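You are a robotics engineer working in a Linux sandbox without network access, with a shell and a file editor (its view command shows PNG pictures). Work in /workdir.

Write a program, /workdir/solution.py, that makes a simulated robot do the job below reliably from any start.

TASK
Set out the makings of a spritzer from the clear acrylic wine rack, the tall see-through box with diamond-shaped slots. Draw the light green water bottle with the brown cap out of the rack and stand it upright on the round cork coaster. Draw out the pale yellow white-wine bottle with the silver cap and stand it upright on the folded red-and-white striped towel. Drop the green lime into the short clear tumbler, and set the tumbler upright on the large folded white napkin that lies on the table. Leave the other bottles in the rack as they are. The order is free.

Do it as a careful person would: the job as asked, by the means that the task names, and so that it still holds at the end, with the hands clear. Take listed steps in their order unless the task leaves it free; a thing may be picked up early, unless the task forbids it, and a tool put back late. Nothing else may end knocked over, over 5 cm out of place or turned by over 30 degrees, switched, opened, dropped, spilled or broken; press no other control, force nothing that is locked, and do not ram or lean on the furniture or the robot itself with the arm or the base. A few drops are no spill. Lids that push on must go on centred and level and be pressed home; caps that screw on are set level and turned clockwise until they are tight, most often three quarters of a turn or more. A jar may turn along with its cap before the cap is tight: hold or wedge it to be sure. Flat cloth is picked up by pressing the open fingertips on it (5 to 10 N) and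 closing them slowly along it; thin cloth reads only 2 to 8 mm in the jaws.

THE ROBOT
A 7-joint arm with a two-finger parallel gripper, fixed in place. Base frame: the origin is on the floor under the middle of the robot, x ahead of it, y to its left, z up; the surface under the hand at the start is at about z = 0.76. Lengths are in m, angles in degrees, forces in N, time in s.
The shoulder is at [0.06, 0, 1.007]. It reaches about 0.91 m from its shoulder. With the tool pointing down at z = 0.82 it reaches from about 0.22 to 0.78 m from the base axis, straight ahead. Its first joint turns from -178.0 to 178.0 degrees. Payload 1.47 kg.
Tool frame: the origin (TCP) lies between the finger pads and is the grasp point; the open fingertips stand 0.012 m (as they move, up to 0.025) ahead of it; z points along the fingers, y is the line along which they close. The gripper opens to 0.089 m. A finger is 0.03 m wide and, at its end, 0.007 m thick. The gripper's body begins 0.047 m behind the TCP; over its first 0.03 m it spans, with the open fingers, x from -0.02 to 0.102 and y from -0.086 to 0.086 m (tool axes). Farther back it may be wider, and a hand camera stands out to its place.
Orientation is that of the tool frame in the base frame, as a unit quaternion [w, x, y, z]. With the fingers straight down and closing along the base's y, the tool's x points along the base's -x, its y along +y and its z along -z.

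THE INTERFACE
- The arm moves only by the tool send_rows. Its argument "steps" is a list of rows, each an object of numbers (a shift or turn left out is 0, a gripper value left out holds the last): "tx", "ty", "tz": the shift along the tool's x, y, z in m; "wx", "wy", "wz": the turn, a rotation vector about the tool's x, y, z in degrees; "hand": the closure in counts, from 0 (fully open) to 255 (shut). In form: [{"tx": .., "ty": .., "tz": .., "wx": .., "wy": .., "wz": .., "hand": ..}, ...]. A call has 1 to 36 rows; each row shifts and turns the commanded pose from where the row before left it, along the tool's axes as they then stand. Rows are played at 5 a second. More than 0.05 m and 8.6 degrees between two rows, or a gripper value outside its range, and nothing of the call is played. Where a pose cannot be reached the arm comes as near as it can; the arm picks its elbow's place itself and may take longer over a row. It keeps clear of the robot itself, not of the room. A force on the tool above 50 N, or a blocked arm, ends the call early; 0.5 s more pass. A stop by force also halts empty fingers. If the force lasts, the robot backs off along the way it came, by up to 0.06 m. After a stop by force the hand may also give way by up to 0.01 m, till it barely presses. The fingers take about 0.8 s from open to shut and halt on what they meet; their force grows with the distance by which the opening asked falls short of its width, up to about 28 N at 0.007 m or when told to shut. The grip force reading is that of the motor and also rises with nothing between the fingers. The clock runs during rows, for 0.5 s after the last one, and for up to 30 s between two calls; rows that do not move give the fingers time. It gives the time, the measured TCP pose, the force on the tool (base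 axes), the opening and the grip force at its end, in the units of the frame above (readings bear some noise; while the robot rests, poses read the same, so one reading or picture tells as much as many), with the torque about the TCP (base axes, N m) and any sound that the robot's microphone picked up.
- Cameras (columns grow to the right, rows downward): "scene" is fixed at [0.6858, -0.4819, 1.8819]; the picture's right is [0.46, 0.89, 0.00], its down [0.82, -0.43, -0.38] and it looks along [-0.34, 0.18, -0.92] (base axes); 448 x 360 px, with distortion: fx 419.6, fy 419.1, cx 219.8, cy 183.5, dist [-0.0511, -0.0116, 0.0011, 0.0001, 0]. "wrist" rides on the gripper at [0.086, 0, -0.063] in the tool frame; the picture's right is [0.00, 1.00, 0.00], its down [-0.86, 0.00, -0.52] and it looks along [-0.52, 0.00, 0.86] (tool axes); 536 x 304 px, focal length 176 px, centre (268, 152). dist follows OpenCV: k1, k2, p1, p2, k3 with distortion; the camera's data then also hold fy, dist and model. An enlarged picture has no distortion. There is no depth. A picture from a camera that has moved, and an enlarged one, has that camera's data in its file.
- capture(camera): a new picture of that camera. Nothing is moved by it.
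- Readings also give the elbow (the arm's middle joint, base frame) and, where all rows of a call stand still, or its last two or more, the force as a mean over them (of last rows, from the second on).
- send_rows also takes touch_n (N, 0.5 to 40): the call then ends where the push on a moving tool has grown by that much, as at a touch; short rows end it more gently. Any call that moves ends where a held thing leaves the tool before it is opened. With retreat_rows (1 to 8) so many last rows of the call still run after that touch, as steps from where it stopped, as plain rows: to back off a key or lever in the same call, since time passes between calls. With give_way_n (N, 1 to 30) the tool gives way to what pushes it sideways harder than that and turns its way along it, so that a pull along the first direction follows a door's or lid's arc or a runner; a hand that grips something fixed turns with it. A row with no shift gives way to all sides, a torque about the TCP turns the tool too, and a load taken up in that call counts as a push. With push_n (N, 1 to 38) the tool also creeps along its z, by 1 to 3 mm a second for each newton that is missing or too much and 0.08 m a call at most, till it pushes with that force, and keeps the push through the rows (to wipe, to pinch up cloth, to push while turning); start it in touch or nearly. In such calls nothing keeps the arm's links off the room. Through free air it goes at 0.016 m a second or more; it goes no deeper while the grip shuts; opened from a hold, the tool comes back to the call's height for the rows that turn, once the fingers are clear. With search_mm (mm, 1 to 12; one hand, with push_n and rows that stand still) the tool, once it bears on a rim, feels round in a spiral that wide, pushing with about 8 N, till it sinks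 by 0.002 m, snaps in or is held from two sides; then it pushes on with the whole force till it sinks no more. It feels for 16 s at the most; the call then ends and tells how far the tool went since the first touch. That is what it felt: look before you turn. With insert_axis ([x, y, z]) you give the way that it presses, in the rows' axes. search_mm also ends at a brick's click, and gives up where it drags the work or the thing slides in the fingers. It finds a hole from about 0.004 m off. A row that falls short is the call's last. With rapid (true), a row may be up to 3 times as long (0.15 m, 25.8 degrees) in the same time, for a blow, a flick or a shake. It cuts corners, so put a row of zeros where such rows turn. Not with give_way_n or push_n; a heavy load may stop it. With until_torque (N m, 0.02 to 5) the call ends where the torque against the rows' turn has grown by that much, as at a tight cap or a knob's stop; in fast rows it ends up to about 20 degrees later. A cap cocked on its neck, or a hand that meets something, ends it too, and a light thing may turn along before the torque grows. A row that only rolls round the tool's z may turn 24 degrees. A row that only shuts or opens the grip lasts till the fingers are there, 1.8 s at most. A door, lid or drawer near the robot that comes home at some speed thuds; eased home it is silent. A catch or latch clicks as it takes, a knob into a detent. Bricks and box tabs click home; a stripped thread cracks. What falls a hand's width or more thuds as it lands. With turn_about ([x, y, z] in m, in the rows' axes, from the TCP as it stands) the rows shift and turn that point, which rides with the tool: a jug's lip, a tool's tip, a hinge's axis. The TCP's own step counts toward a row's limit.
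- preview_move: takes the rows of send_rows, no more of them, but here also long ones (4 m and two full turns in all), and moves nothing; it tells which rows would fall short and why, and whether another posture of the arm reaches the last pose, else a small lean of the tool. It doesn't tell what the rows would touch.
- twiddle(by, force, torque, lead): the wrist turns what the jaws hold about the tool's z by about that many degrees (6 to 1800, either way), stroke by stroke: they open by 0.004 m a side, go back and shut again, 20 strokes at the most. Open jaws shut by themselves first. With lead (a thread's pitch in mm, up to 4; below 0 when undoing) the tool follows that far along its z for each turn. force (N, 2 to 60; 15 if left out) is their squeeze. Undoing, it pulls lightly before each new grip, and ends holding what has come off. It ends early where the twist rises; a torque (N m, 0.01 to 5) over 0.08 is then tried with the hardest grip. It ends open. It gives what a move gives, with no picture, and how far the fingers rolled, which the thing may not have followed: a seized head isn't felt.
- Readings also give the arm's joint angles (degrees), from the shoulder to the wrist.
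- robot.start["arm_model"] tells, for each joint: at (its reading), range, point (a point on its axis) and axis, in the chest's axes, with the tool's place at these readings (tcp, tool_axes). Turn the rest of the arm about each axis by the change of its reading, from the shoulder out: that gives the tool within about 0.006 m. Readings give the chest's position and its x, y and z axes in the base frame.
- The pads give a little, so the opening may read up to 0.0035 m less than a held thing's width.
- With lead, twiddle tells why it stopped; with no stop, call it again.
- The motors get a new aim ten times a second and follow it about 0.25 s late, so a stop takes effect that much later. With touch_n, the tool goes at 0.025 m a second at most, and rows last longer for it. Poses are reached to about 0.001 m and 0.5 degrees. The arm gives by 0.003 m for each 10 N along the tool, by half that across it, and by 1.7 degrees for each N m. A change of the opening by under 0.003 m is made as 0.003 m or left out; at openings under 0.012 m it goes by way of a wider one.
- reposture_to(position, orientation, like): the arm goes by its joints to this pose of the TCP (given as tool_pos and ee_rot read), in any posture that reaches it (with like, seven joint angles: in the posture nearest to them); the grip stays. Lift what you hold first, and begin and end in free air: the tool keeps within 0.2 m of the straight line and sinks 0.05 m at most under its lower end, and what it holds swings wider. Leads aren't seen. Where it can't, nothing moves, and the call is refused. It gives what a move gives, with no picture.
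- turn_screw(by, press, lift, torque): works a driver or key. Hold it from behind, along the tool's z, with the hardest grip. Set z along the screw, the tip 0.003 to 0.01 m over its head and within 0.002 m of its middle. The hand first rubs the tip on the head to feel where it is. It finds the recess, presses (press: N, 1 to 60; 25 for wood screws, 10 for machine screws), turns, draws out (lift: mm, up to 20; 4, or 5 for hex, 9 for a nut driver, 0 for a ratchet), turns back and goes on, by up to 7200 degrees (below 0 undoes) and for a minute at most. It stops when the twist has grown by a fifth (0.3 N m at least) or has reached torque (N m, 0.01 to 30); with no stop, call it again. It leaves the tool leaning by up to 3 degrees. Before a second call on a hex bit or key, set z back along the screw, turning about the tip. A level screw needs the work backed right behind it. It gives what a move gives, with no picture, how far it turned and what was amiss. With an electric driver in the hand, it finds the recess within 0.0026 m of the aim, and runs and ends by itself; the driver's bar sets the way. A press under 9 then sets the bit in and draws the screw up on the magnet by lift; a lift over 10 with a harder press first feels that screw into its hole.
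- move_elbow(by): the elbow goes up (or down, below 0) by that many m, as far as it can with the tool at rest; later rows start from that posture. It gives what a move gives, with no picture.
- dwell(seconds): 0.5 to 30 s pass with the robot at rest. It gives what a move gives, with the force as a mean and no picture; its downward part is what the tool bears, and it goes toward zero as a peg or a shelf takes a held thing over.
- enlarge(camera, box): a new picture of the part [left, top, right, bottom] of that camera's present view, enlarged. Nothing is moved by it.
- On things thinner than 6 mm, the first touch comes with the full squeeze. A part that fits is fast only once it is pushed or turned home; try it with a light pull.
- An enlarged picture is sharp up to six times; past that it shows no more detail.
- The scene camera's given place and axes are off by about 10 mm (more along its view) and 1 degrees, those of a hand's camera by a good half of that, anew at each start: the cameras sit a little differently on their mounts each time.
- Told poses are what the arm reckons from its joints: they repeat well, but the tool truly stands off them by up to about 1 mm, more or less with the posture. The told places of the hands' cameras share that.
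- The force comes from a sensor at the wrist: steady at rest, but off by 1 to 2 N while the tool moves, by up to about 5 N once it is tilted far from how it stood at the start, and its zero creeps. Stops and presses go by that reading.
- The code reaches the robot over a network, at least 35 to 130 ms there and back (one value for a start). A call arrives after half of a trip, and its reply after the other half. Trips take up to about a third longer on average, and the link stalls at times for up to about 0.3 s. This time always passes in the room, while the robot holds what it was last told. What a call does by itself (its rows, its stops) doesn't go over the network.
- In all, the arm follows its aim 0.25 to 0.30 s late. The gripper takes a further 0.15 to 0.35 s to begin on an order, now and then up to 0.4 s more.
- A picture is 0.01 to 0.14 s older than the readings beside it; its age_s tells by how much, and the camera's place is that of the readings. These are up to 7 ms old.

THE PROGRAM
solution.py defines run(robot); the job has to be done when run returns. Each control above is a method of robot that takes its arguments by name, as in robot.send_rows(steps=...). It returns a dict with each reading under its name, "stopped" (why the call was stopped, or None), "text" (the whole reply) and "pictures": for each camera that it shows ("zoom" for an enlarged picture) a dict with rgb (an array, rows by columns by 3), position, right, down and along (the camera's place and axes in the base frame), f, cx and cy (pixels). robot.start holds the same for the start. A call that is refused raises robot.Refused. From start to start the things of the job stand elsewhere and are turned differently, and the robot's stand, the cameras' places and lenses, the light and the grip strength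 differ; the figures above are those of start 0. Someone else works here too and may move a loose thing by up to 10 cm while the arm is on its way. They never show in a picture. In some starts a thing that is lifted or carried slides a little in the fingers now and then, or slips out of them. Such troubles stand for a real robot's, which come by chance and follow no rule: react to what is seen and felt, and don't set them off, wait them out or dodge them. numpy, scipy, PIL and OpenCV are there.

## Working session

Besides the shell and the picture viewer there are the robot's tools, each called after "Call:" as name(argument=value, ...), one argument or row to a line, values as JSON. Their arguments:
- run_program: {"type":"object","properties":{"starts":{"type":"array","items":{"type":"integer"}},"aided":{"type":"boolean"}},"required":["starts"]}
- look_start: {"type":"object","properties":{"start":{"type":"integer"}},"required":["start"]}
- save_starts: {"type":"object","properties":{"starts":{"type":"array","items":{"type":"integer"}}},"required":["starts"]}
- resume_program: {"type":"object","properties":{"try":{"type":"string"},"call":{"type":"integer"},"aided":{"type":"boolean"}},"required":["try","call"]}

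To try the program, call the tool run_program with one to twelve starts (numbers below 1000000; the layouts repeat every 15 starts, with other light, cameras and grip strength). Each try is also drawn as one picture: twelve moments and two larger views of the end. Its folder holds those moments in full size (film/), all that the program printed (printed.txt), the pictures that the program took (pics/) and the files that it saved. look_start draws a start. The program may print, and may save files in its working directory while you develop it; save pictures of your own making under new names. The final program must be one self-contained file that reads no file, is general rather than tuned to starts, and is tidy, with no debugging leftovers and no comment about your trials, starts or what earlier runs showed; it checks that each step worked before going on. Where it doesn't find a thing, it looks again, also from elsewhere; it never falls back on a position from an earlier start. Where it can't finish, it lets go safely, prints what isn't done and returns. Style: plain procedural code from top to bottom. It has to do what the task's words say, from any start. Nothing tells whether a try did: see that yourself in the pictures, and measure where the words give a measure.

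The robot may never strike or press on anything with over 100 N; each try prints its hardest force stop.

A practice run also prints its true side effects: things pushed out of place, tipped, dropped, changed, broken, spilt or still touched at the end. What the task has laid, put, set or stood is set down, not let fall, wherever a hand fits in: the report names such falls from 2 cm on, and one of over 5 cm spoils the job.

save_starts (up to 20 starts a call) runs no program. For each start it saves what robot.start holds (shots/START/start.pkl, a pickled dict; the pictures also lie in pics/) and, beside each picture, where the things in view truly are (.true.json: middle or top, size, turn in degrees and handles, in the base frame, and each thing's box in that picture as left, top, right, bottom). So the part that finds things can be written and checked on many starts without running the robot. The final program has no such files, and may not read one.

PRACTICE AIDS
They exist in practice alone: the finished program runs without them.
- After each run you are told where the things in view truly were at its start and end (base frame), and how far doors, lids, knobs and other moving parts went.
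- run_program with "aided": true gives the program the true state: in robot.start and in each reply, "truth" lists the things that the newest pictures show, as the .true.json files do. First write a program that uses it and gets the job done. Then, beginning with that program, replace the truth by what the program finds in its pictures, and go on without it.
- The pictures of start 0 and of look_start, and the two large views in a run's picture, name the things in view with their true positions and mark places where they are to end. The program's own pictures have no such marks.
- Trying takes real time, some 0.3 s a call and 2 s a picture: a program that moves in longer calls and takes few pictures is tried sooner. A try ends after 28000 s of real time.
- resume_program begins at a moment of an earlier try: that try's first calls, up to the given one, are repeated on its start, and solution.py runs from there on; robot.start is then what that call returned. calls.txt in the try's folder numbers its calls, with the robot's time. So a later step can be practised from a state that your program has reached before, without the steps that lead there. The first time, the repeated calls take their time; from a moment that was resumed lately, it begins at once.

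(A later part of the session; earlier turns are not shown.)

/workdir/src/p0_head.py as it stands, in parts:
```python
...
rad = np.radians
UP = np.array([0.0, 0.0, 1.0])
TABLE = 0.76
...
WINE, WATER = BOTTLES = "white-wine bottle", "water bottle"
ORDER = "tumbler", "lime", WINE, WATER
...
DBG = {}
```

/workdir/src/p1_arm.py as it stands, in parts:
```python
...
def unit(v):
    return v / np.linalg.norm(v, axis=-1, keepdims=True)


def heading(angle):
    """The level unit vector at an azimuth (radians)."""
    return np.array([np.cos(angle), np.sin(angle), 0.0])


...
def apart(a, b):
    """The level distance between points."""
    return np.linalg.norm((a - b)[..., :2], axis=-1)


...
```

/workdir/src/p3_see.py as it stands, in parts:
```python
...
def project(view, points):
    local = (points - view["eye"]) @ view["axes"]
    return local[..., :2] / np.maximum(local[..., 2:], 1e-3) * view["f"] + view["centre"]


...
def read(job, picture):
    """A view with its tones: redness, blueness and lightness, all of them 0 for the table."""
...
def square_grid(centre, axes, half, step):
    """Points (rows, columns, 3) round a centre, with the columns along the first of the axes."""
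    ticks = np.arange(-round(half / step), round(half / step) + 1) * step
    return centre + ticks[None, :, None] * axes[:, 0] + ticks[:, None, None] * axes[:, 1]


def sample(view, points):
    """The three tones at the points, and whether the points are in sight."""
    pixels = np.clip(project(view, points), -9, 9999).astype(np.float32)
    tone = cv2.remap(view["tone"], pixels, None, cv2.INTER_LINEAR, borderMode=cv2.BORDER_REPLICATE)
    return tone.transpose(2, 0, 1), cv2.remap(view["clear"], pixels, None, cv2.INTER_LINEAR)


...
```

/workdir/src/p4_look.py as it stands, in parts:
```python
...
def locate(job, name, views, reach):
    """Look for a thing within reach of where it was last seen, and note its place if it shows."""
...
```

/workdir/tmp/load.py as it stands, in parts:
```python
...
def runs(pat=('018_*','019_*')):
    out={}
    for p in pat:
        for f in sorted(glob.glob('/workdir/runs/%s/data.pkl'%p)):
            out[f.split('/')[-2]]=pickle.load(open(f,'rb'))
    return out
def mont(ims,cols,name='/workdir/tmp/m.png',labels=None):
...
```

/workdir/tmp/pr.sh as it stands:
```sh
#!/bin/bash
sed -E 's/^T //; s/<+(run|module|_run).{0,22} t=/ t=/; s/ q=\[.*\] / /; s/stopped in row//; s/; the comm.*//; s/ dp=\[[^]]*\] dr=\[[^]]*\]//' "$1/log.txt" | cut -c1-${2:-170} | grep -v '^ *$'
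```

```bash
cd /workdir; grep -vE "^T " runs/020_start13/log.txt | cut -c1-140; tmp/pr.sh runs/020_start13 200 | sed -n '24,42p' | cut -c1-220
```

```text
rack 0.7511945 [np.float32(0.74871314), np.float32(0.0)] {'at': array([ 0.5148, -0.5512,  1.127 ]), 'along': array([ 0.7427, -0.6696,  0.   
S coaster 0.85 n=3 pic=3 [ 0.458 -0.512  0.76 ] err [-3.  8.  0.]
S napkin  0.88 n=3 pic=3 [ 0.389 -0.233  0.76 ] err [-1.  8.  0.]
S coaster 0.94 n=3 pic=3 [ 0.456 -0.518  0.76 ] err [-1.  2.  0.]
S napkin  0.93 n=3 pic=3 [ 0.386 -0.238  0.76 ] err [-1.  1.  0.]
S towel   0.90 n=3 pic=3 [ 0.241 -0.578  0.76 ] err [-1. 14.  0.]
S tumbler 0.78 n=3 pic=3 [ 0.515 -0.004  0.76 ] err [-1.  1.  0.]
S lime    0.99 n=3 pic=3 [ 0.755 -0.248  0.76 ] err [-2.  2.  0.]
S white-w 0.67 n=2 pic=5 [ 0.611 -0.436  1.13 ] err [-3.  0.  4.]
S water b 0.76 n=2 pic=5 [ 0.513 -0.552  1.127] err [2. 1. 1.]
plan tumbler 0.87 [0] promise 1.00 seed 7
S tumbler 0.88 n=1 pic=6 [ 0.516 -0.005  0.76 ] err [0. 1. 0.]
S tumbler 0.94 n=1 pic=7 [ 0.515 -0.005  0.76 ] err [0. 0. 0.]
carry [1.] 29 [0.452  0.4356 0.4365 0.5604 0.6591 0.7141 0.8142 0.8304 0.8454 0.806 ] 0.7959604
plan tumbler 0.88 [0] promise 1.00 seed 8
S tumbler 0.89 n=1 pic=9 [ 0.503 -0.064  0.76 ] err [ 0. -0.  0.]
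plan tumbler 0.84 [0] promise 1.00 seed 9
S tumbler 0.94 n=1 pic=10 [ 0.503 -0.064  0.76 ] err [0. 0. 0.]
S tumbler 0.95 n=1 pic=11 [ 0.503 -0.064  0.76 ] err [ 0. -0.  0.]
carry [1.] 29 [0.5137 0.5013 0.6255 0.7544 0.7687 0.8273 0.8464 0.8596 0.8557 0.8337] 0.833766
S napkin  0.77 n=1 pic=13 [ 0.386 -0.238  0.76 ] err [-1.  2.  0.]
S tumbler 0.85 n=1 pic=14 [ 0.386 -0.238  0.767] err [-0.  1.  1.]
plan lime 0.37 [56] promise 0.37 seed 10
S lime    1.00 n=1 pic=15 [ 0.755 -0.25   0.76 ] err [-1.  1.  0.]
S lime    1.00 n=1 pic=16 [ 0.755 -0.25   0.76 ] err [-1.  0.  0.]
carry [0.961] 29 [0.     0.     0.     0.     0.     0.2698 0.3424 0.2972 0.3444 0.5057] 0.62076265
S tumbler 0.78 n=1 pic=18 [ 0.387 -0.24   0.767] err [ 1. -0.  1.]
S lime    1.00 n=1 pic=19 [ 0.38  -0.235  0.779] err [-2.  2. 15.]
plan white-wine bottle 0.46 [2] promise 0.56 seed 13
S white-w 0.87 n=1 pic=20 [ 0.611 -0.436  1.126] err [-3.  0. -0.]
S white-w 0.76 n=1 pic=21 [ 0.611 -0.436  1.126] err [-3.  1. -0.]
carry [0.9651] 29 [0.     0.     0.     0.     0.     0.     0.     0.     0.0561 0.2348] 0.37973112
S towel   0.56 n=1 pic=23 [ 0.238 -0.587  0.76 ] err [3. 6. 0.]
S white-w 0.99 n=1 pic=24 [ 0.287 -0.563  1.082] err [26. 46.  6.]
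plan white-wine bottle 1.00 [11] promise 1.00 seed 14
S white-w 0.72 n=1 pic=25 [ 0.239 -0.577  1.082] err [0. 3. 6.]
plan white-wine bottle 1.00 [11] promise 1.00 seed 15
S white-w 0.86 n=1 pic=26 [ 0.238 -0.577  1.082] err [-1.  2.  6.]
S white-w 0.75 n=1 pic=27 [ 0.238 -0.578  1.082] err [1. 1. 6.]
carry [1.] 0 [0.4115 0.4104 0.4091 0.4076 0.4059 0.4042 0.4024 0.4008 0.3995 0.3983] 0.41149902
S towel   0.65 n=1 pic=29 [ 0.236 -0.591  0.76 ] err [4. 1. 0.]
carry [1.] 0 [0.4329 0.4301 0.4264 0.4218 0.4167 0.4116 0.4069 0.403  0.3999 0.3977] 0.4328801
S towel   0.66 n=1 pic=30 [ 0.237 -0.59   0.76 ] err [5. 3. 0.]
S white-w 0.93 n=1 pic=31 [ 0.289 -0.563  1.082] err [17. 56.  6.]
plan white-wine bottle 1.00 [11] promise 1.00 seed 16
S white-w 0.50 n=1 pic=32 [ 0.348 -0.554  1.082] err [ 54. 103.   6.]
plan white-wine bottle 1.00 [11] promise 1.00 seed 17
S white-w 0.48 n=1 pic=33 [ 0.326 -0.585  1.065] err [ 59.  65. -12.]
plan white-wine bottle 1.00 [11] promise 1.00 seed 18
S white-w 0.54 n=1 pic=34 [ 0.291 -0.623  1.065] err [ 60.  14. -12.]
plan white-wine bottle 1.00 [11] promise 1.00 seed 19
S white-w 0.63 n=1 pic=35 [ 0.24  -0.594  1.082] err [2. 0. 6.]
plan white-wine bottle 1.00 [11] promise 1.00 seed 20
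S white-w 0.86 n=1 pic=36 [ 0.237 -0.592  1.082] err [-0. -0.  6.]
S white-w 0.73 n=1 pic=37 [ 0.239 -0.593  1.082] err [1. 0. 6.]
carry [1.] 29 [0.3923 0.3926 0.393  0.3935 0.3941 0.3947 0.3952 0.3957 0.3963 0.3966] 0.39678717
S towel   0.64 n=1 pic=39 [ 0.237 -0.591  0.76 ] err [5. 2. 0.]
S white-w 0.94 n=1 pic=40 [ 0.287 -0.561  1.082] err [15. 58.  6.]
plan water bottle 0.90 [1] promise 1.00 seed 21
S water b 0.91 n=1 pic=41 [ 0.513 -0.553  1.125] err [ 2.  1. -1.]
S water b 0.86 n=1 pic=42 [ 0.513 -0.552  1.125] err [ 2.  1. -1.]
carry [0.8951] 11 [0.7776 0.7676 0.7686 0.733  0.6336 0.5759 0.5242 0.4622 0.3881 0.3132] 0.68134266
S coaster 0.79 n=1 pic=44 [ 0.458 -0.519  0.76 ] err [2. 3. 0.]
S water b 0.89 n=1 pic=45 [ 0.455 -0.527  1.05 ] err [-1.  1. -0.]
S white-w 0.29 n=3 pic=48 [ 0.241 -0.587  1.082] err [-1.  7.  6.]
S white-w 0.69 n=1 pic=49 [ 0.241 -0.587  1.082] err [-1.  7.  6.]
S water b 0.45 n=3 pic=49 [ 0.454 -0.524  1.05 ] err [-3.  2. -0.]
S coaster 0.83 n=3 pic=49 [ 0.455 -0.515  0.76 ] err [-3.  4.  0.]
S napkin  0.91 n=3 pic=49 [ 0.385 -0.238  0.76 ] err [-1.  2.  0.]
S towel   0.74 n=3 pic=49 [ 0.241 -0.575  0.76 ] err [-2. 17.  2.]
S tumbler 0.56 n=3 pic=49 [ 0.387 -0.238  0.767] err [-0.  1.  1.]
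S lime    0.96 n=3 pic=49 [ 0.38  -0.235  0.779] err [-2.  2. 15.]
set_jaws<pick_up<deliver           t=38.8 p=[ 0.5152 -0.0067  0.8333] F=[-1.1, -0.3, 2.3] T=[-0.02, 0.01, -0.03] w=0.0791 g=27.3  
run_path<carry_along<pick_up       t=40.5 p=[ 0.5155 -0.0063  0.8729] F=[0.0, 0.0, -3.2] T=[-0.02, -0.05, 0.0] w=0.0791 g=27.5  
carry [1.] 29 [0.452  0.4356 0.4365 0.5604 0.6591 0.7141 0.8142 0.8304 0.8454 0.806 ] 0.7959604
run_path<carry_along<bring         t=42.7 p=[ 0.4871 -0.0961  0.8745] F=[0.1, 0.0, -0.3] T=[-0.02, -0.01, -0.01] w=0.0483 g=1.9  8: the held thing left the tool
set_jaws<free_hand t=44.5 p=[ 0.4873 -0.0962  0.8748] F=[0.0, -0.3, -0.5] T=[0.03, -0.04, 0.0] w=0.0888 g=0.2  
plan tumbler 0.88 [0] promise 1.00 seed 8
run_path<travel<approach           t=47.2 p=[ 0.4779 -0.0045  0.9361] F=[0.2, -0.3, -0.6] T=[0.02, -0.02, 0.0] w=0.0888 g=0.1  
S tumbler 0.89 n=1 pic=9 [ 0.503 -0.064  0.76 ] err [ 0. -0.  0.]
plan tumbler 0.84 [0] promise 1.00 seed 9
run_path<travel<approach           t=56.1 p=[ 0.4847 -0.2311  0.938 ] F=[0.2, -0.3, -0.9] T=[-0.02, -0.05, 0.0] w=0.0888 g=0.1  
run_path<travel<approach           t=58.3 p=[ 0.4661 -0.0598  0.9367] F=[0.1, -0.3, -0.2] T=[0.01, -0.01, 0.0] w=0.0888 g=0.1  
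S tumbler 0.94 n=1 pic=10 [ 0.503 -0.064  0.76 ] err [0. 0. 0.]
run_path<move<approach             t=59.5 p=[ 0.4775 -0.0603  0.9038] F=[0.1, -0.2, -0.4] T=[0.01, -0.01, 0.0] w=0.0888 g=0.0  
S tumbler 0.95 n=1 pic=11 [ 0.503 -0.064  0.76 ] err [ 0. -0.  0.]
run_path<pick_up<deliver           t=63.4 p=[ 0.503  -0.064   0.8343] F=[0.1, -0.3, -0.4] T=[0.02, -0.02, 0.0] w=0.0888 g=0.1  
set_jaws<pick_up<deliver           t=65.3 p=[ 0.5029 -0.0639  0.8344] F=[0.3, -0.4, -0.4] T=[0.04, 0.0, 0.01] w=0.0783 g=27.6  
run_path<carry_along<pick_up       t=67.0 p=[ 0.5028 -0.0643  0.8739] F=[0.2, -0.4, -3.4] T=[0.04, -0.03, 0.01] w=0.0783 g=28.0  
carry [1.] 29 [0.5137 0.5013 0.6255 0.7544 0.7687 0.8273 0.8464 0.8596 0.8557 0.8337] 0.833766
run_path<carry_along<bring         t=70.4 p=[ 0.3852 -0.2381  0.8762] F=[0.3, -0.2, -2.9] T=[0.01, 0.02, 0.0] w=0.078 g=26.4  
```

```bash
cd /workdir/tmp; cat > env.py <<'E'
import sys,os
sys.path.insert(0,'/workdir/tmp')
from load import *
_src=''.join(open('/workdir/src/'+f).read() for f in ('p0_head.py','p1_arm.py','p2_move.py','p3_see.py','p4_look.py','p4_plan.py','p5_steps.py'))
open('/tmp/_all.py','w').write(_src)
exec(compile(_src,'/tmp/_all.py','exec'))
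np.set_printoptions(precision=3,suppress=True,linewidth=200)
def log(*a): pass
def trace(*a): pass
LAST={}
def seen_log(job,name,score,found,views): LAST.update(score=score,found=found)
TN={'tumbler':'tumbler','lime':'lime',WINE:'white wine bottle',WATER:'mineral water bottle','napkin':'folded napkin','towel':'folded tea towel','coaster':'coaster'}
def setpose(job,d):
    x,y,z,w=Rotation.from_matrix(d['pose'][1]).as_quat()
    job['reply']={'tool_pos':d['pose'][0],'ee_rot':[w,x,y,z],'gripper_width':d['w']};job['pose']=d['pose'];job['held']=d['held']
def truth(d,name):
    t=d['truth'][TN[name]];c=np.array(t['centre'])
    if name in BOTTLES:
        l=0.1535 if name==WINE else 0.144
        if t['tilt']>45:
            into=heading(rad(t['yaw']-90)); return {'at':c-into*l-UP*0.002,'along':into}
        return {'at':c+UP*l,'along':-UP}
    return {'at':np.r_[c[:2],t['foot_top_z'][0] if name=='tumbler' else TABLE],'angle':rad(t['yaw'])}
def set_truth(job,d):
    job['seen']={n:truth(d,n) for n in TN if TN[n] in d['truth']}
def second(at,r=0.03):
    s=DBG['scores'];g=DBG['grid'];return s[np.linalg.norm((g-at)[...,:2],axis=-1)>r].max()
def old_runs():
    R=runs()
    for D in R.values():
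        for d in D: d['pic'].setdefault('tool',d['pose'])
    return R
def old_job(k): return pickle.load(open('/workdir/tmp/cal_%s.pkl'%k,'rb'))
def data(run): return pickle.load(open('/workdir/runs/%s/data.pkl'%run,'rb'))
def job_at(D,i):
    import copy
    j=copy.deepcopy(D[i]['job']);j['reply']=D[i]['reply'];return j
def show(run,idx,cols=3):
    D=data(run);ims=[]
    for i in idx:
        im=D[i]['pic']['rgb'].copy();j=job_at(D,i)
        if 'table colour' in j:
            v=read(j,D[i]['pic']);im[cv2.Canny(np.uint8((v['clear']>0.5)*255),50,100)>0]=(255,255,0)
        ims.append(im)
    mont(ims,cols,labels=['%d %s'%(i,D[i]['tag']) for i in idx])
E
python3 -c "
from env import *
show('020_start13',[4,5,8,17,22,23,24,32,46])"
```

```text
(no output)
```

View /workdir/tmp/m.png

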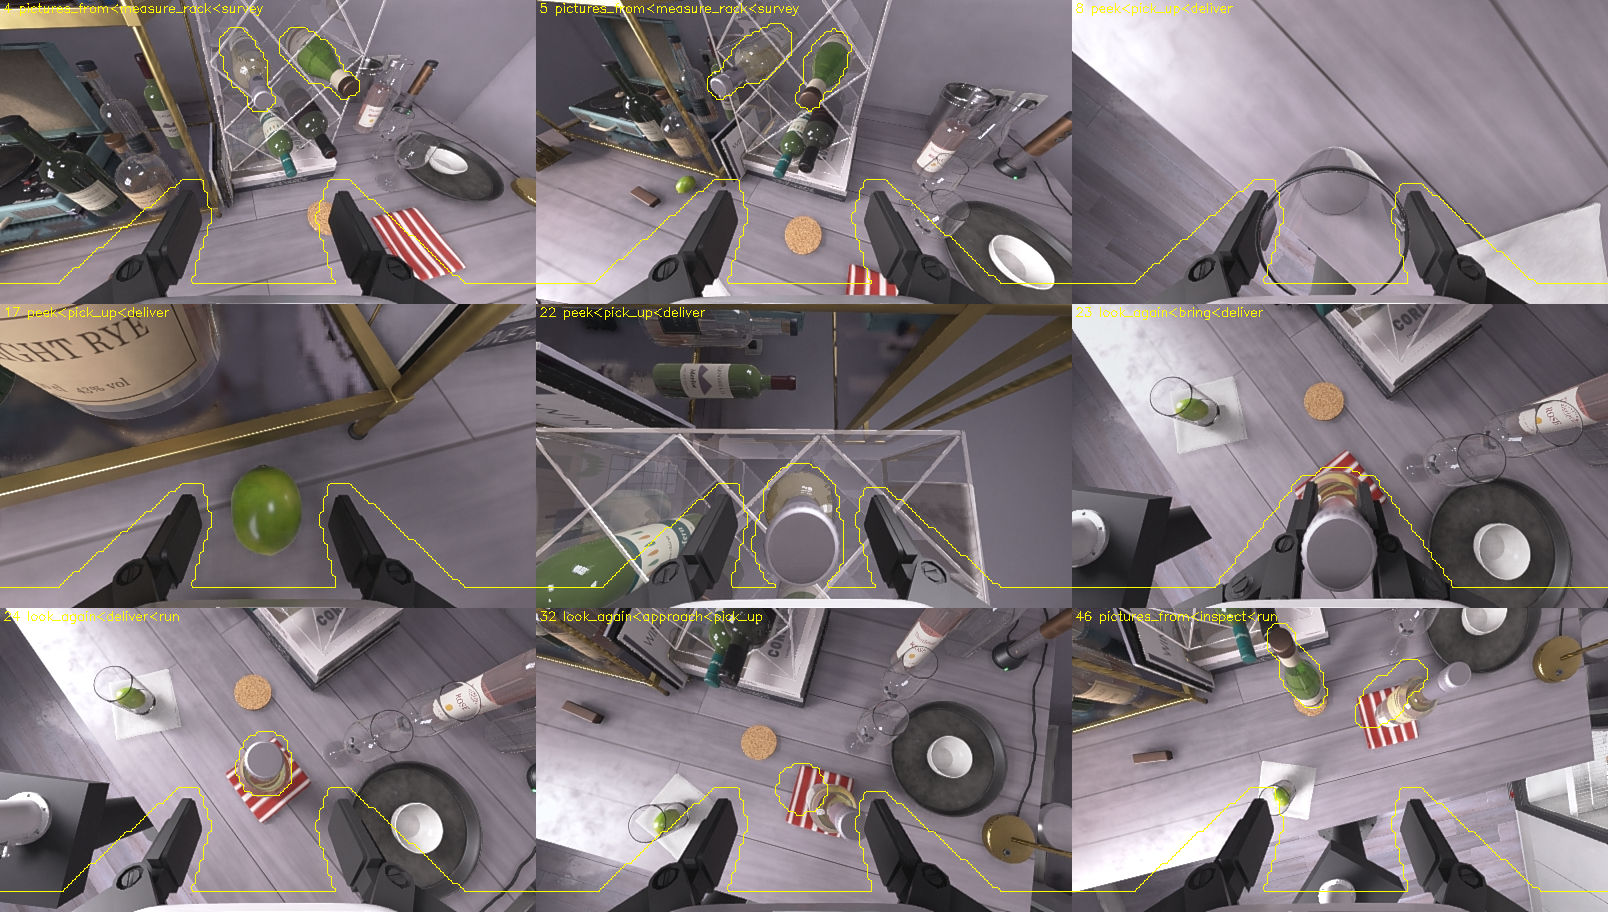

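```bash
cd /workdir/tmp; cat > v.py <<'E'
from env import *
R=old_runs();S={}
for k,D in R.items():
    job=old_job(k)
    for i,d in enumerate(D):
        for n in BOTTLES:
            if d['tag']=='again '+n or d['tag']=='final':
                setpose(job,d);T=truth(d,n);v=read(job,d['pic']);ac=unit(np.cross(v['axes'][:,1],T['along']))
                uv=project(v,T['at'])
                if not(20<uv[0]<516 and 15<uv[1]<280): continue
                g=square_grid(T['at'],np.column_stack([ac,np.cross(T['along'],ac)]),0.007,0.001)
                S.setdefault((n,'final' if d['tag']=='final' else 'stand' if T['along'][2]<-.5 else 'rack'),[]).append(sample(v,g)[0].mean((1,2)))
for k,v in S.items(): print(k,len(v),np.min(v,0),np.max(v,0))
for r in ('020_start13','020_start9'):
    D=data(r)
    for i,d in enumerate(D):
        if d['tag'].startswith('peek'):
            j=job_at(D,i);v=read(j,d['pic'])
            for n in ORDER:
                if apart(j['seen'][n]['at'],j['pose'][0])<0.06 and (n in BOTTLES)==(j['pose'][0][2]>0.95):
                    a=j['seen'][n]['at'];locate(j,n,[v],0.02);print(r,i,n,'%.2f'%LAST['score'],(LAST['found']['at']-a)*1000)
E
python3 v.py;  grep -vE "^T " ../runs/020_start9/log.txt | cut -c1-110
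```

```text
('white-wine bottle', 'rack') 30 [-0.027 -0.014 -0.558] [0.046 0.047 0.01 ]
('white-wine bottle', 'stand') 15 [-0.022 -0.049 -0.146] [0.    0.006 0.127]
('water bottle', 'rack') 30 [ 0.135 -0.147 -1.095] [ 0.174 -0.076 -0.652]
('water bottle', 'stand') 15 [ 0.104 -0.197 -0.71 ] [ 0.162 -0.143 -0.039]
('white-wine bottle', 'final') 17 [-0.012 -0.026 -0.212] [0.007 0.01  0.04 ]
('water bottle', 'final') 27 [ 0.066 -0.184 -1.164] [ 0.163 -0.097 -0.225]
020_start13 8 tumbler 0.68 [0.074 0.131 0.   ]
020_start13 12 tumbler 0.68 [-0.173  0.04   0.   ]
020_start13 17 lime 1.00 [-0.052 -0.839  0.   ]
020_start13 22 white-wine bottle 0.68 [0.516 0.55  0.886]
020_start13 28 white-wine bottle 0.70 [ 0.531 -0.386  0.   ]
020_start13 38 white-wine bottle 0.68 [-0.376 -0.041  0.   ]
020_start13 43 water bottle 0.79 [ 0.059  0.063 -1.124]
020_start9 8 tumbler 0.49 [-0.199  0.137  0.   ]
020_start9 13 lime 0.98 [-1.081 -0.199  0.   ]
020_start9 18 white-wine bottle 0.52 [-2.493 -2.562 -0.659]
020_start9 23 water bottle 0.49 [0.612 0.629 1.253]
rack 0.69938797 [np.float32(0.85832715), np.float32(0.0)] {'at': array([ 0.5506, -0.52  ,  1.127 ]), 'along': 
S coaster 0.88 n=3 pic=3 [ 0.244 -0.416  0.76 ] err [3. 2. 0.]
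S napkin  0.69 n=3 pic=3 [ 0.406 -0.173  0.76 ] err [4. 2. 0.]
S coaster 0.89 n=3 pic=3 [ 0.242 -0.414  0.76 ] err [-0.  2.  0.]
S napkin  0.71 n=3 pic=3 [ 0.403 -0.172  0.76 ] err [1. 1. 0.]
S towel   0.89 n=3 pic=3 [ 0.274 -0.545  0.76 ] err [-1. 11.  1.]
S tumbler 0.92 n=3 pic=3 [ 0.689 -0.046  0.76 ] err [0. 1. 0.]
S lime    0.95 n=3 pic=3 [ 0.658 -0.282  0.76 ] err [1. 2. 0.]
S white-w 0.62 n=2 pic=5 [ 0.649 -0.402  1.127] err [-1.  1.  1.]
S water b 0.78 n=2 pic=5 [ 0.548 -0.518  1.127] err [1. 1. 1.]
plan tumbler 0.98 [0] promise 1.00 seed 7
S tumbler 0.96 n=1 pic=6 [ 0.689 -0.046  0.76 ] err [0. 1. 0.]
S tumbler 0.87 n=1 pic=7 [ 0.688 -0.046  0.76 ] err [-0.  0.  0.]
carry [0.9825] 29 [0.     0.     0.0808 0.198  0.2811 0.3481 0.3138 0.6542 0.7135 0.7616] 0.77681506
S napkin  0.73 n=1 pic=9 [ 0.403 -0.173  0.76 ] err [2. 0. 0.]
S tumbler 0.91 n=1 pic=10 [ 0.403 -0.173  0.767] err [ 0. -0.  1.]
plan lime 0.93 [8] promise 0.93 seed 8
S lime    1.00 n=1 pic=11 [ 0.657 -0.282  0.76 ] err [0. 1. 0.]
S lime    1.00 n=1 pic=12 [ 0.657 -0.282  0.76 ] err [0. 1. 0.]
carry [0.9825] 27 [0.     0.     0.     0.     0.     0.4616 0.751  1.     0.8216 0.6761] 0.6761335
S tumbler 0.84 n=1 pic=14 [ 0.403 -0.173  0.767] err [-0. -0.  1.]
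S lime    1.00 n=1 pic=15 [ 0.408 -0.176  0.779] err [7. 4. 1.]
plan white-wine bottle 0.61 [4] promise 0.61 seed 9
S white-w 0.87 n=1 pic=16 [ 0.649 -0.403  1.125] err [-1. -0. -1.]
S white-w 0.82 n=1 pic=17 [ 0.649 -0.402  1.127] err [-1.  0.  1.]
carry [0.9651] 29 [0.     0.     0.     0.     0.     0.     0.     0.0105 0.1825 0.4965] 0.5583845
S towel   0.75 n=1 pic=19 [ 0.271 -0.554  0.76 ] err [3. 3. 1.]
S white-w 0.76 n=1 pic=20 [ 0.278 -0.567  1.082] err [ 5. -0.  4.]
plan water bottle 0.54 [4] promise 1.00 seed 14
S water b 0.90 n=1 pic=21 [ 0.547 -0.518  1.126] err [ 1. -0. -0.]
S water b 0.85 n=1 pic=22 [ 0.547 -0.519  1.126] err [ 1. -0. -0.]
carry [1.] 29 [0.     0.     0.     0.     0.     0.     0.     0.     0.     0.0942] 0.24762574
S coaster 0.39 n=1 pic=24 [ 0.244 -0.415  0.76 ] err [2. 2. 1.]
S water b 0.96 n=1 pic=25 [ 0.239 -0.403  1.05 ] err [ 0. -0. -0.]
S white-w 0.37 n=3 pic=28 [ 0.28  -0.566  1.082] err [5. 1. 4.]
S white-w 0.87 n=1 pic=29 [ 0.28  -0.565  1.082] err [5. 2. 4.]
S water b 0.65 n=3 pic=29 [ 0.238 -0.401  1.05 ] err [-1. -0. -0.]
S coaster 0.72 n=3 pic=29 [ 0.241 -0.413  0.76 ] err [-1.  1.  0.]
S napkin  0.80 n=3 pic=29 [ 0.403 -0.172  0.76 ] err [1. 0. 0.]
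S towel   0.82 n=3 pic=29 [ 0.273 -0.545  0.76 ] err [-1. 10.  3.]
S tumbler 0.74 n=3 pic=29 [ 0.404 -0.173  0.767] err [1. 1. 1.]
S lime    0.98 n=3 pic=29 [ 0.402 -0.174  0.779] err [1. 2. 1.]
```

```bash
cd /workdir; cat dev.sh; wc -l src/*.py; cat src/p0_head.py src/p1_arm.py src/p2_move.py
```

```text
#!/bin/bash
/workdir/build.sh p0_head.py p1_arm.py p2_move.py p3_see.py p4_look.py p4_plan.py p5_steps.py dbg.py
   41 src/dbg.py
   56 src/p0_head.py
  228 src/p1_arm.py
   76 src/p2_move.py
  304 src/p3_see.py
  135 src/p4_bottle.py
  150 src/p4_look.py
  226 src/p4_plan.py
  160 src/p5_steps.py
   43 src/see_aided.py
   54 src/t1.py
   30 src/t2.py
   24 src/t3.py
   14 src/t4.py
 1541 total
"""Set out the makings of a spritzer: two bottles from the rack, and a lime in a tumbler."""

from itertools import chain

import cv2
import numpy as np
from scipy import ndimage
from scipy.optimize import least_squares
from scipy.spatial.transform import Rotation

rad = np.radians
UP = np.array([0.0, 0.0, 1.0])
TABLE = 0.76
ELBOW_STRETCHED = rad(28)
OPEN, SHUT, FULL_WIDTH = 0, 255, 0.089

# Sizes in m, weights in N. "width" is what the jaws should read when they hold the thing, and
# "sure" is the score from which it counts as seen. For a bottle, "out" is how far it sticks out of
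# the rack. On a goal, a thing may be aimed "leeway" off the middle and has to end "within" of it.
THINGS = {
    "tumbler": {"height": 0.092, "radius": 0.04, "sure": 0.4, "within": 0.03,
                "goal": "napkin", "weight": 2.5, "width": (0.07, 0.084)},
    "lime": {"height": 0.046, "radius": 0.03, "sure": 0.4, "goal": "tumbler", "width": (0.038, 0.063)},
    "white-wine bottle": {"height": 0.305, "radius": 0.038, "sure": 0.4, "out": 0.106,
                          "goal": "towel", "weight": 12, "width": (0.026, 0.037)},
    "water bottle": {"height": 0.2835, "radius": 0.039, "sure": 0.4, "out": 0.098,
                     "goal": "coaster", "weight": 10.5, "width": (0.027, 0.039)},
    "napkin": {"height": 0.007, "radius": 0.083, "sure": 0.48, "leeway": 0.02, "within": 0.04},
    "towel": {"height": 0.017, "radius": 0.073, "sure": 0.6, "leeway": 0.02, "within": 0.045},
    "coaster": {"height": 0.006, "radius": 0.05, "sure": 0.5, "leeway": 0.01, "within": 0.024},
}
WINE, WATER = BOTTLES = "white-wine bottle", "water bottle"
ORDER = "tumbler", "lime", WINE, WATER
NECK_GRIP = 0.046
SLOT_PITCH, SLOT_HEIGHT = 0.153, TABLE + 0.367
HOVER = 0.035
PICTURE = 536, 304

# Places to look from: azimuth off the rack, distance, height over the table, heading, pitch.
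TABLE_VIEWS = [(-22, 0.5, 0.43, -28, 65), (0, 0.5, 0.44, 0, 62), (22, 0.5, 0.43, 28, 65)]
SEARCH_VIEWS = [(30, 0.42, 0.4, 10, 60), (0, 0.38, 0.4, 0, 70), (-30, 0.42, 0.4, -10, 60), (10, 0.58, 0.46, 60, 60)]
RACK_VIEWS = [(0, 0.52, 0.54, 0, 28), (-15, 0.52, 0.54, -5, 28), (15, 0.52, 0.54, 5, 28)]

# The hand as balls (x, y, z, radius) in the tool frame: body, knuckles and camera; open fingers.
HAND = np.array([(0, 0, -0.125, 0.045), (0, 0.02, -0.09, 0.04), (0, -0.02, -0.09, 0.04),
                 (0, 0.06, -0.06, 0.026), (0, -0.06, -0.06, 0.026),
                 (0.086, 0, -0.068, 0.023), (0.06, 0, -0.11, 0.02), (-0.048, 0, -0.1, 0.022)])
OPEN_HAND = np.vstack([HAND, [(0, 0.053, -0.025, 0.017), (0, -0.053, -0.025, 0.017),
                              (0, 0.046, 0, 0.014), (0, -0.046, 0, 0.014)]])
MAST = np.array([-0.09, 0.165, 0.7])


class Setback(Exception):
    """A step went wrong or can't be carried out; the message says why."""
FINGERTIPS = np.array([(0.013, -0.0496, 0.0097), (0.013, 0.0498, 0.0097)])
DBG = {}
# ---------------------------------------------------------------- geometry

def unit(v):
    return v / np.linalg.norm(v, axis=-1, keepdims=True)


def heading(angle):
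    """The level unit vector at an azimuth (radians)."""
    return np.array([np.cos(angle), np.sin(angle), 0.0])


def azimuth(v):
    return np.arctan2(v[1], v[0])


def wrap(angle):
    return (angle + np.pi) % (2 * np.pi) - np.pi


def apart(a, b):
    """The level distance between points."""
    return np.linalg.norm((a - b)[..., :2], axis=-1)


def turn(axis, angle):
    return Rotation.from_rotvec(unit(np.asarray(axis, float)) * angle).as_matrix()


def tool_axes(angle, pitch, roll=0.0):
    """Tool axes with the fingers toward an azimuth, pitched down; camera on top at roll 0."""
    z = heading(angle) * np.cos(pitch) - UP * np.sin(pitch)
    y = heading(angle - np.pi / 2)
    return np.column_stack([np.cross(y, z), y, z]) @ turn(UP, roll)


def line(start, end, step=0.02, swing=rad(5)):
    """Poses from start (left out) to end, straight and evenly spaced."""
    (p0, r0), (p1, r1) = start, end
    spin = Rotation.from_matrix(r1 @ r0.T).as_rotvec()
    count = int(max(np.linalg.norm(p1 - p0) / step, np.linalg.norm(spin) / swing)) + 1
    return [(p0 + (p1 - p0) * s, Rotation.from_rotvec(spin * s).as_matrix() @ r0)
            for s in np.arange(1, count + 1) / count]


def dense(start, poses, step, swing):
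    """The path from start through the poses, in as many steps as keep each of them short."""
    path = []
    for pose, following in zip(poses, poses[1:] + [None]):
        last = path[-1] if path else start
        if following is None or len(line(last, following, step, swing)) > 1:
            path += line(last, pose, step, swing)
    return path


def backed_off(pose, distance):
    return pose[0] - pose[1][:, 2] * distance, pose[1]


def raised(pose, height):
    return pose[0] + UP * height, pose[1]


# ---------------------------------------------------------------- arm model

def arm_model(start):
    """The arm's joints in the base frame, from the robot's own description."""
    told = start["arm_model"]
    origin, axes = np.array(start["chest position"]), np.array(start["chest axes"]).T
    axis = unit(np.array(told["axis"]) @ axes.T)
    camera = start["pictures"]["scene"]
    eye, along = np.array(camera["position"]), np.array(camera["along"])
    return {"ahead": heading(azimuth(eye + along * (TABLE - eye[2]) / along[2])),
            "at": rad(told["at"]), "range": rad(told["range"]), "axis": axis,
            "cross": np.array([np.cross(np.eye(3), a) for a in axis]),
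            "point": origin + np.array(told["point"]) @ axes.T,
            "tcp": origin + axes @ told["tcp"], "tool": axes @ np.array(told["tool_axes"]).T}


def kinematics(arm, q):
    """Joint points, joint axes, TCP and tool axes for postures q (..., 7)."""
    rot = np.broadcast_to(np.eye(3), q.shape[:-1] + (3, 3))
    shift, points, axes = 0.0, [], []
    for i, cross in enumerate(arm["cross"]):
        points.append(rot @ arm["point"][i] + shift)
        axes.append(rot @ arm["axis"][i])
        angle = (q[..., i] - arm["at"][i])[..., None, None]
        rot = rot @ (np.eye(3) + np.sin(angle) * cross + (1 - np.cos(angle)) * (cross @ cross))
        shift = points[-1] - rot @ arm["point"][i]
    return np.stack(points, -2), np.stack(axes, -2), rot @ arm["tcp"] + shift, rot @ arm["tool"]


def jacobians(arm, q):
    """TCP, tool axes and the transposed Jacobian, with turns counted at a lever of 0.3 m."""
    points, joints, tcp, tool = kinematics(arm, q)
    return tcp, tool, np.concatenate([np.cross(joints, tcp[..., None, :] - points), 0.3 * joints], -1)


def solve(arm, q, position, axes, rounds):
    """Least joint motion from postures q (n, 7) to a pose; also how far each still misses it."""
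    for _ in range(rounds):
        tcp, tool, jacobian = jacobians(arm, q)
        spin = Rotation.from_matrix(axes @ tool.swapaxes(1, 2)).as_rotvec()
        error = np.hstack([position - tcp, 0.3 * spin])
        gram = jacobian.swapaxes(1, 2) @ jacobian + 1e-4 * np.eye(6)
        step = (jacobian @ np.linalg.solve(gram, error[..., None]))[..., 0]
        q = q + step * np.minimum(1, 0.5 / (np.abs(step).max(1, keepdims=True) + 1e-9))
    return q, np.linalg.norm(error, axis=1)


def postures(arm, pose, tries=60):
    """Distinct postures that reach a pose within the joints' ranges."""
    low, high = arm["range"].T
    seeds = np.random.default_rng(0).uniform(0.8 * low, 0.8 * high, (tries, 7))
    q, miss = solve(arm, seeds, *pose, rounds=30)
    q = wrap(q)
    found = []
    for one in q[(miss < 1e-3) & (joint_room(arm, q) > 0)]:
        if all(np.abs(one - other).max() > rad(15) for other in found):
            found.append(one)
    return np.reshape(found, (-1, 7))


def joint_room(arm, q):
    """How far the postures stay from the joint limits and from a stretched elbow (radians)."""
    low, high = arm["range"].T.copy()
    low[3] = ELBOW_STRETCHED
    return np.minimum(q - low, high - q).min(-1) - rad(4)


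def box(frame, low, high, radius=0.0):
    """An obstacle: a box in a frame (origin, axes), grown by a radius."""
    return frame[0], frame[1], np.array(low, float), np.array(high, float), radius


def column(foot, height, radius):
    """An upright round obstacle."""
    core = 0.45 * radius
    return box((foot, np.eye(3)), (-core, -core, 0), (core, core, height - core), radius - core)


def gaps_to(obstacles, balls, radii):
    """The least gap between balls (..., n, 3) and the obstacles."""
    gap = np.inf
    for origin, axes, low, high, radius in obstacles:
        local = (balls - origin) @ axes
        outside = np.linalg.norm(local - np.clip(local, low, high), axis=-1)
        gap = np.minimum(gap, (outside - radii).min(-1) - radius)
    return gap


def clearance(arm, q, obstacles, hand):
    """The least gap between arm and hand (balls in the tool frame) and the room or the robot."""
    points, joints, tcp, tool = kinematics(arm, q)
    shoulder, elbow, wrist, flange = (points[..., i, :] for i in (1, 3, 4, 6))
    forearm, fingers = joints[..., 4, :], joints[..., 6, :]
    links = [((shoulder + elbow) / 2, 0.09), (elbow, 0.1), (wrist - 0.3 * forearm, 0.07),
             (wrist - 0.2 * forearm, 0.06), (wrist - 0.1 * forearm, 0.075), (wrist, 0.085),
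             (flange - 0.1 * fingers, 0.06), (flange - 0.03 * fingers, 0.05)]
    balls = np.concatenate([np.stack([centre for centre, _ in links], -2),
                            tcp[..., None, :] + hand[:, :3] @ tool.swapaxes(-1, -2)], -2)
    radii = np.r_[[radius for _, radius in links], hand[:, 3]]
    gap = (balls[..., 2] - radii)[..., :len(links) + len(HAND)].min(-1) - TABLE
    gap = np.minimum(gap, gaps_to(obstacles, balls, radii))
    own = ((MAST, MAST + 1.3 * UP, 0.02, 0), (shoulder, shoulder - 0.3 * UP, 0.085, 4),
           (shoulder, elbow, 0.075, 4), (wrist - 0.3 * forearm, wrist - 0.05 * forearm, 0.05, len(links)))
    for start, end, radius, first in own:
        link, offset = (end - start)[..., None, :], balls[..., first:, :] - start[..., None, :]
        share = np.clip((offset * link).sum(-1) / (link * link).sum(-1), 0, 1)
        distance = np.linalg.norm(offset - share[..., None] * link, axis=-1)
        gap = np.minimum(gap, 2 * ((distance - radii[first:]).min(-1) - radius))
    return gap


def follow(arm, q, path, obstacles, hand, wanted=0.03):
    """Where postures q (n, 7) end when the tool runs through a path, and how well each does.

    A pose of the path may hold one value for each posture. The grade is 1 at best and lies below
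    0 where the arm can't follow or would touch something. wanted is the gap that counts as full,
    for all poses or for each."""
    grade, track = np.ones(len(q)), []
    lack = np.clip(0.008 - clearance(arm, q, obstacles, hand), 0, None)
    for position, axes in path:
        q, miss = solve(arm, q, position, axes, rounds=3)
        grade[miss > 1e-3] = -1
        track.append(q)
    track = np.array(track)
    grade = np.minimum(grade, joint_room(arm, track).min(0) / rad(20))
    alive = grade > 0
    jacobian = jacobians(arm, track[:, alive])[2]
    agility = np.sqrt(np.abs(np.linalg.eigvalsh(jacobian.swapaxes(-1, -2) @ jacobian)[..., 0]))
    allowed = np.linspace(1, -3, len(track)).clip(0)[:, None] * lack[alive]
    gaps = (clearance(arm, track[:, alive], obstacles, hand) + allowed) / np.reshape(wanted, (-1, 1))
    grade[alive] = np.minimum(grade[alive], np.minimum(gaps, (agility - 0.015) / 0.03).min(0))
    return q, grade


def routes(arm, start, pose, obstacles, hand, seed, count=240):
    """Ways of the tool from posture start to a pose, which end in various postures.

    The arm picks its own posture as it follows the tool, so the way decides how it arrives.
    Returns the ways (positions, axes), the postures at their ends and their grades, best first."""
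    random = np.random.default_rng(seed)
    position, axes = kinematics(arm, start)[2:]
    goals = postures(arm, pose)
    goals = goals[np.argsort(np.linalg.norm(goals - start, axis=1))]
    share = np.linspace(0, 1, 41)[1:, None, None]
    spin = Rotation.from_matrix(pose[1] @ axes.T).as_rotvec()
    positions = position + share * (pose[0] - position)
    turns = Rotation.from_rotvec(share[:, 0] * spin).as_matrix()[:, None] @ axes
    if len(goals):
        goal = goals[(random.random(count) ** 2 * len(goals)).astype(int)]
        bend = random.normal(0, 1, (count, 7)) * random.random((count, 1))
        curved = kinematics(arm, start + share * (goal - start) + 4 * share * (1 - share) * bend)[2:]
        positions, turns = np.hstack([positions, curved[0]]), np.hstack([turns, curved[1]])
    wanted = np.interp(share.ravel(), (0, 0.3, 0.8, 1), (0.015, 0.055, 0.055, 0.03))
    obstacles = obstacles + [box((UP * TABLE, np.eye(3)), (-2, -2, -1), (2, 2, 0.06))]
    q, grade = follow(arm, np.tile(start, (positions.shape[1], 1)), zip(positions, turns), obstacles, hand, wanted)
    length = (np.linalg.norm(np.diff(positions, axis=0), axis=-1)
              + 0.15 * np.linalg.norm(np.diff(turns, axis=0), axis=(-1, -2))).sum(0)
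    grade = np.minimum(1, grade / 0.7) / (1 + 0.4 * (length - length[0]))
    astray = (positions[..., 2] > 1.55) | (positions @ arm["ahead"] < 0.1)
    grade[astray[8:].any(0)] = -1
    order = [i for i in np.argsort(-grade) if grade[i] > 0]
    kept = []
    for i in order:
        if all(np.abs(q[i] - q[k]).max() > rad(12) for k in kept):
            kept.append(i)
    return [list(zip(positions[:, i], turns[:, i])) for i in kept], q[kept], grade[kept]


# ---------------------------------------------------------------- moving

def measured_pose(reply):
    w, x, y, z = reply["ee_rot"]
    return np.array(reply["tool_pos"]), Rotation.from_quat([x, y, z, w]).as_matrix()


def note(job, reply, aim):
    """Keep the newest readings and the pose that the next rows start from."""
    pose = measured_pose(reply)
    adrift = np.linalg.norm(pose[0] - aim[0]) > 0.003 or np.linalg.norm(pose[1] - aim[1]) > 0.05
    job["reply"], job["q"] = reply, rad(reply["joint angles"])
    job["pose"] = pose if reply["stopped"] or adrift else aim
    trace(job, reply)
    return reply["stopped"]


def run_path(job, path, **options):
    """Send the poses as rows. Returns why the robot stopped early, or None."""
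    for first in range(0, len(path), 36):
        (position, axes), rows = job["pose"], []
        for pose in path[first:first + 36]:
            spin = Rotation.from_matrix(axes.T @ pose[1]).as_rotvec(degrees=True)
            values = [*(axes.T @ (pose[0] - position)), *spin]
            rows.append(dict(zip(("tx", "ty", "tz", "wx", "wy", "wz"), map(float, values))))
            position, axes = pose
        stopped = note(job, job["robot"].send_rows(steps=rows, **options), (position, axes))
        if stopped:
            return stopped
    return None


def move(job, pose, step=0.015, **options):
    return run_path(job, line(job["pose"], pose, step), **options)


def set_jaws(job, closure):
    """Drive the jaws and return their opening."""
    note(job, job["robot"].send_rows(steps=[{"hand": int(closure)}]), job["pose"])
    return job["reply"]["gripper_width"]


def loosen(job, by):
    """Open the jaws a little wider than they stand."""
    set_jaws(job, max(OPEN, SHUT * (1 - (job["reply"]["gripper_width"] + by) / FULL_WIDTH)))


def rest(job):
    """Stand still for a moment and return the mean upward force on the tool."""
    note(job, job["robot"].send_rows(steps=[{}] * 3), job["pose"])
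    return job["reply"]["contact_force"][2]


def travel(job, way):
    """Run the empty hand along a way through free air, and make sure that it arrives."""
    stopped = run_path(job, dense(job["pose"], way, 0.035, rad(7)) + way[-1:])
    if stopped or np.linalg.norm(job["pose"][0] - way[-1][0]) > 0.006:
        raise Setback("the arm didn't get where it was sent")


def carry_along(job, path, step=0.02, swing=rad(5)):
    """Run a path with a thing in the jaws, and go on where it has merely shifted in them."""
    for _ in range(10):
        stopped = run_path(job, dense(job["pose"], path, step, swing))
        if job["reply"]["gripper_width"] < THINGS[job["held"]]["width"][0] - 0.008:
            name, job["held"] = job["held"], None
            raise Setback(f"the {name} slipped out of the jaws")
        if not stopped:
            return
        if "left the tool" not in stopped:
            break
        misses = [np.linalg.norm(p - job["pose"][0]) + 0.1 * np.linalg.norm(r - job["pose"][1]) for p, r in path]
        path = path[int(np.argmin(misses)):]
    raise Setback(f"the arm was stopped while it carried the {job['held']}")
```

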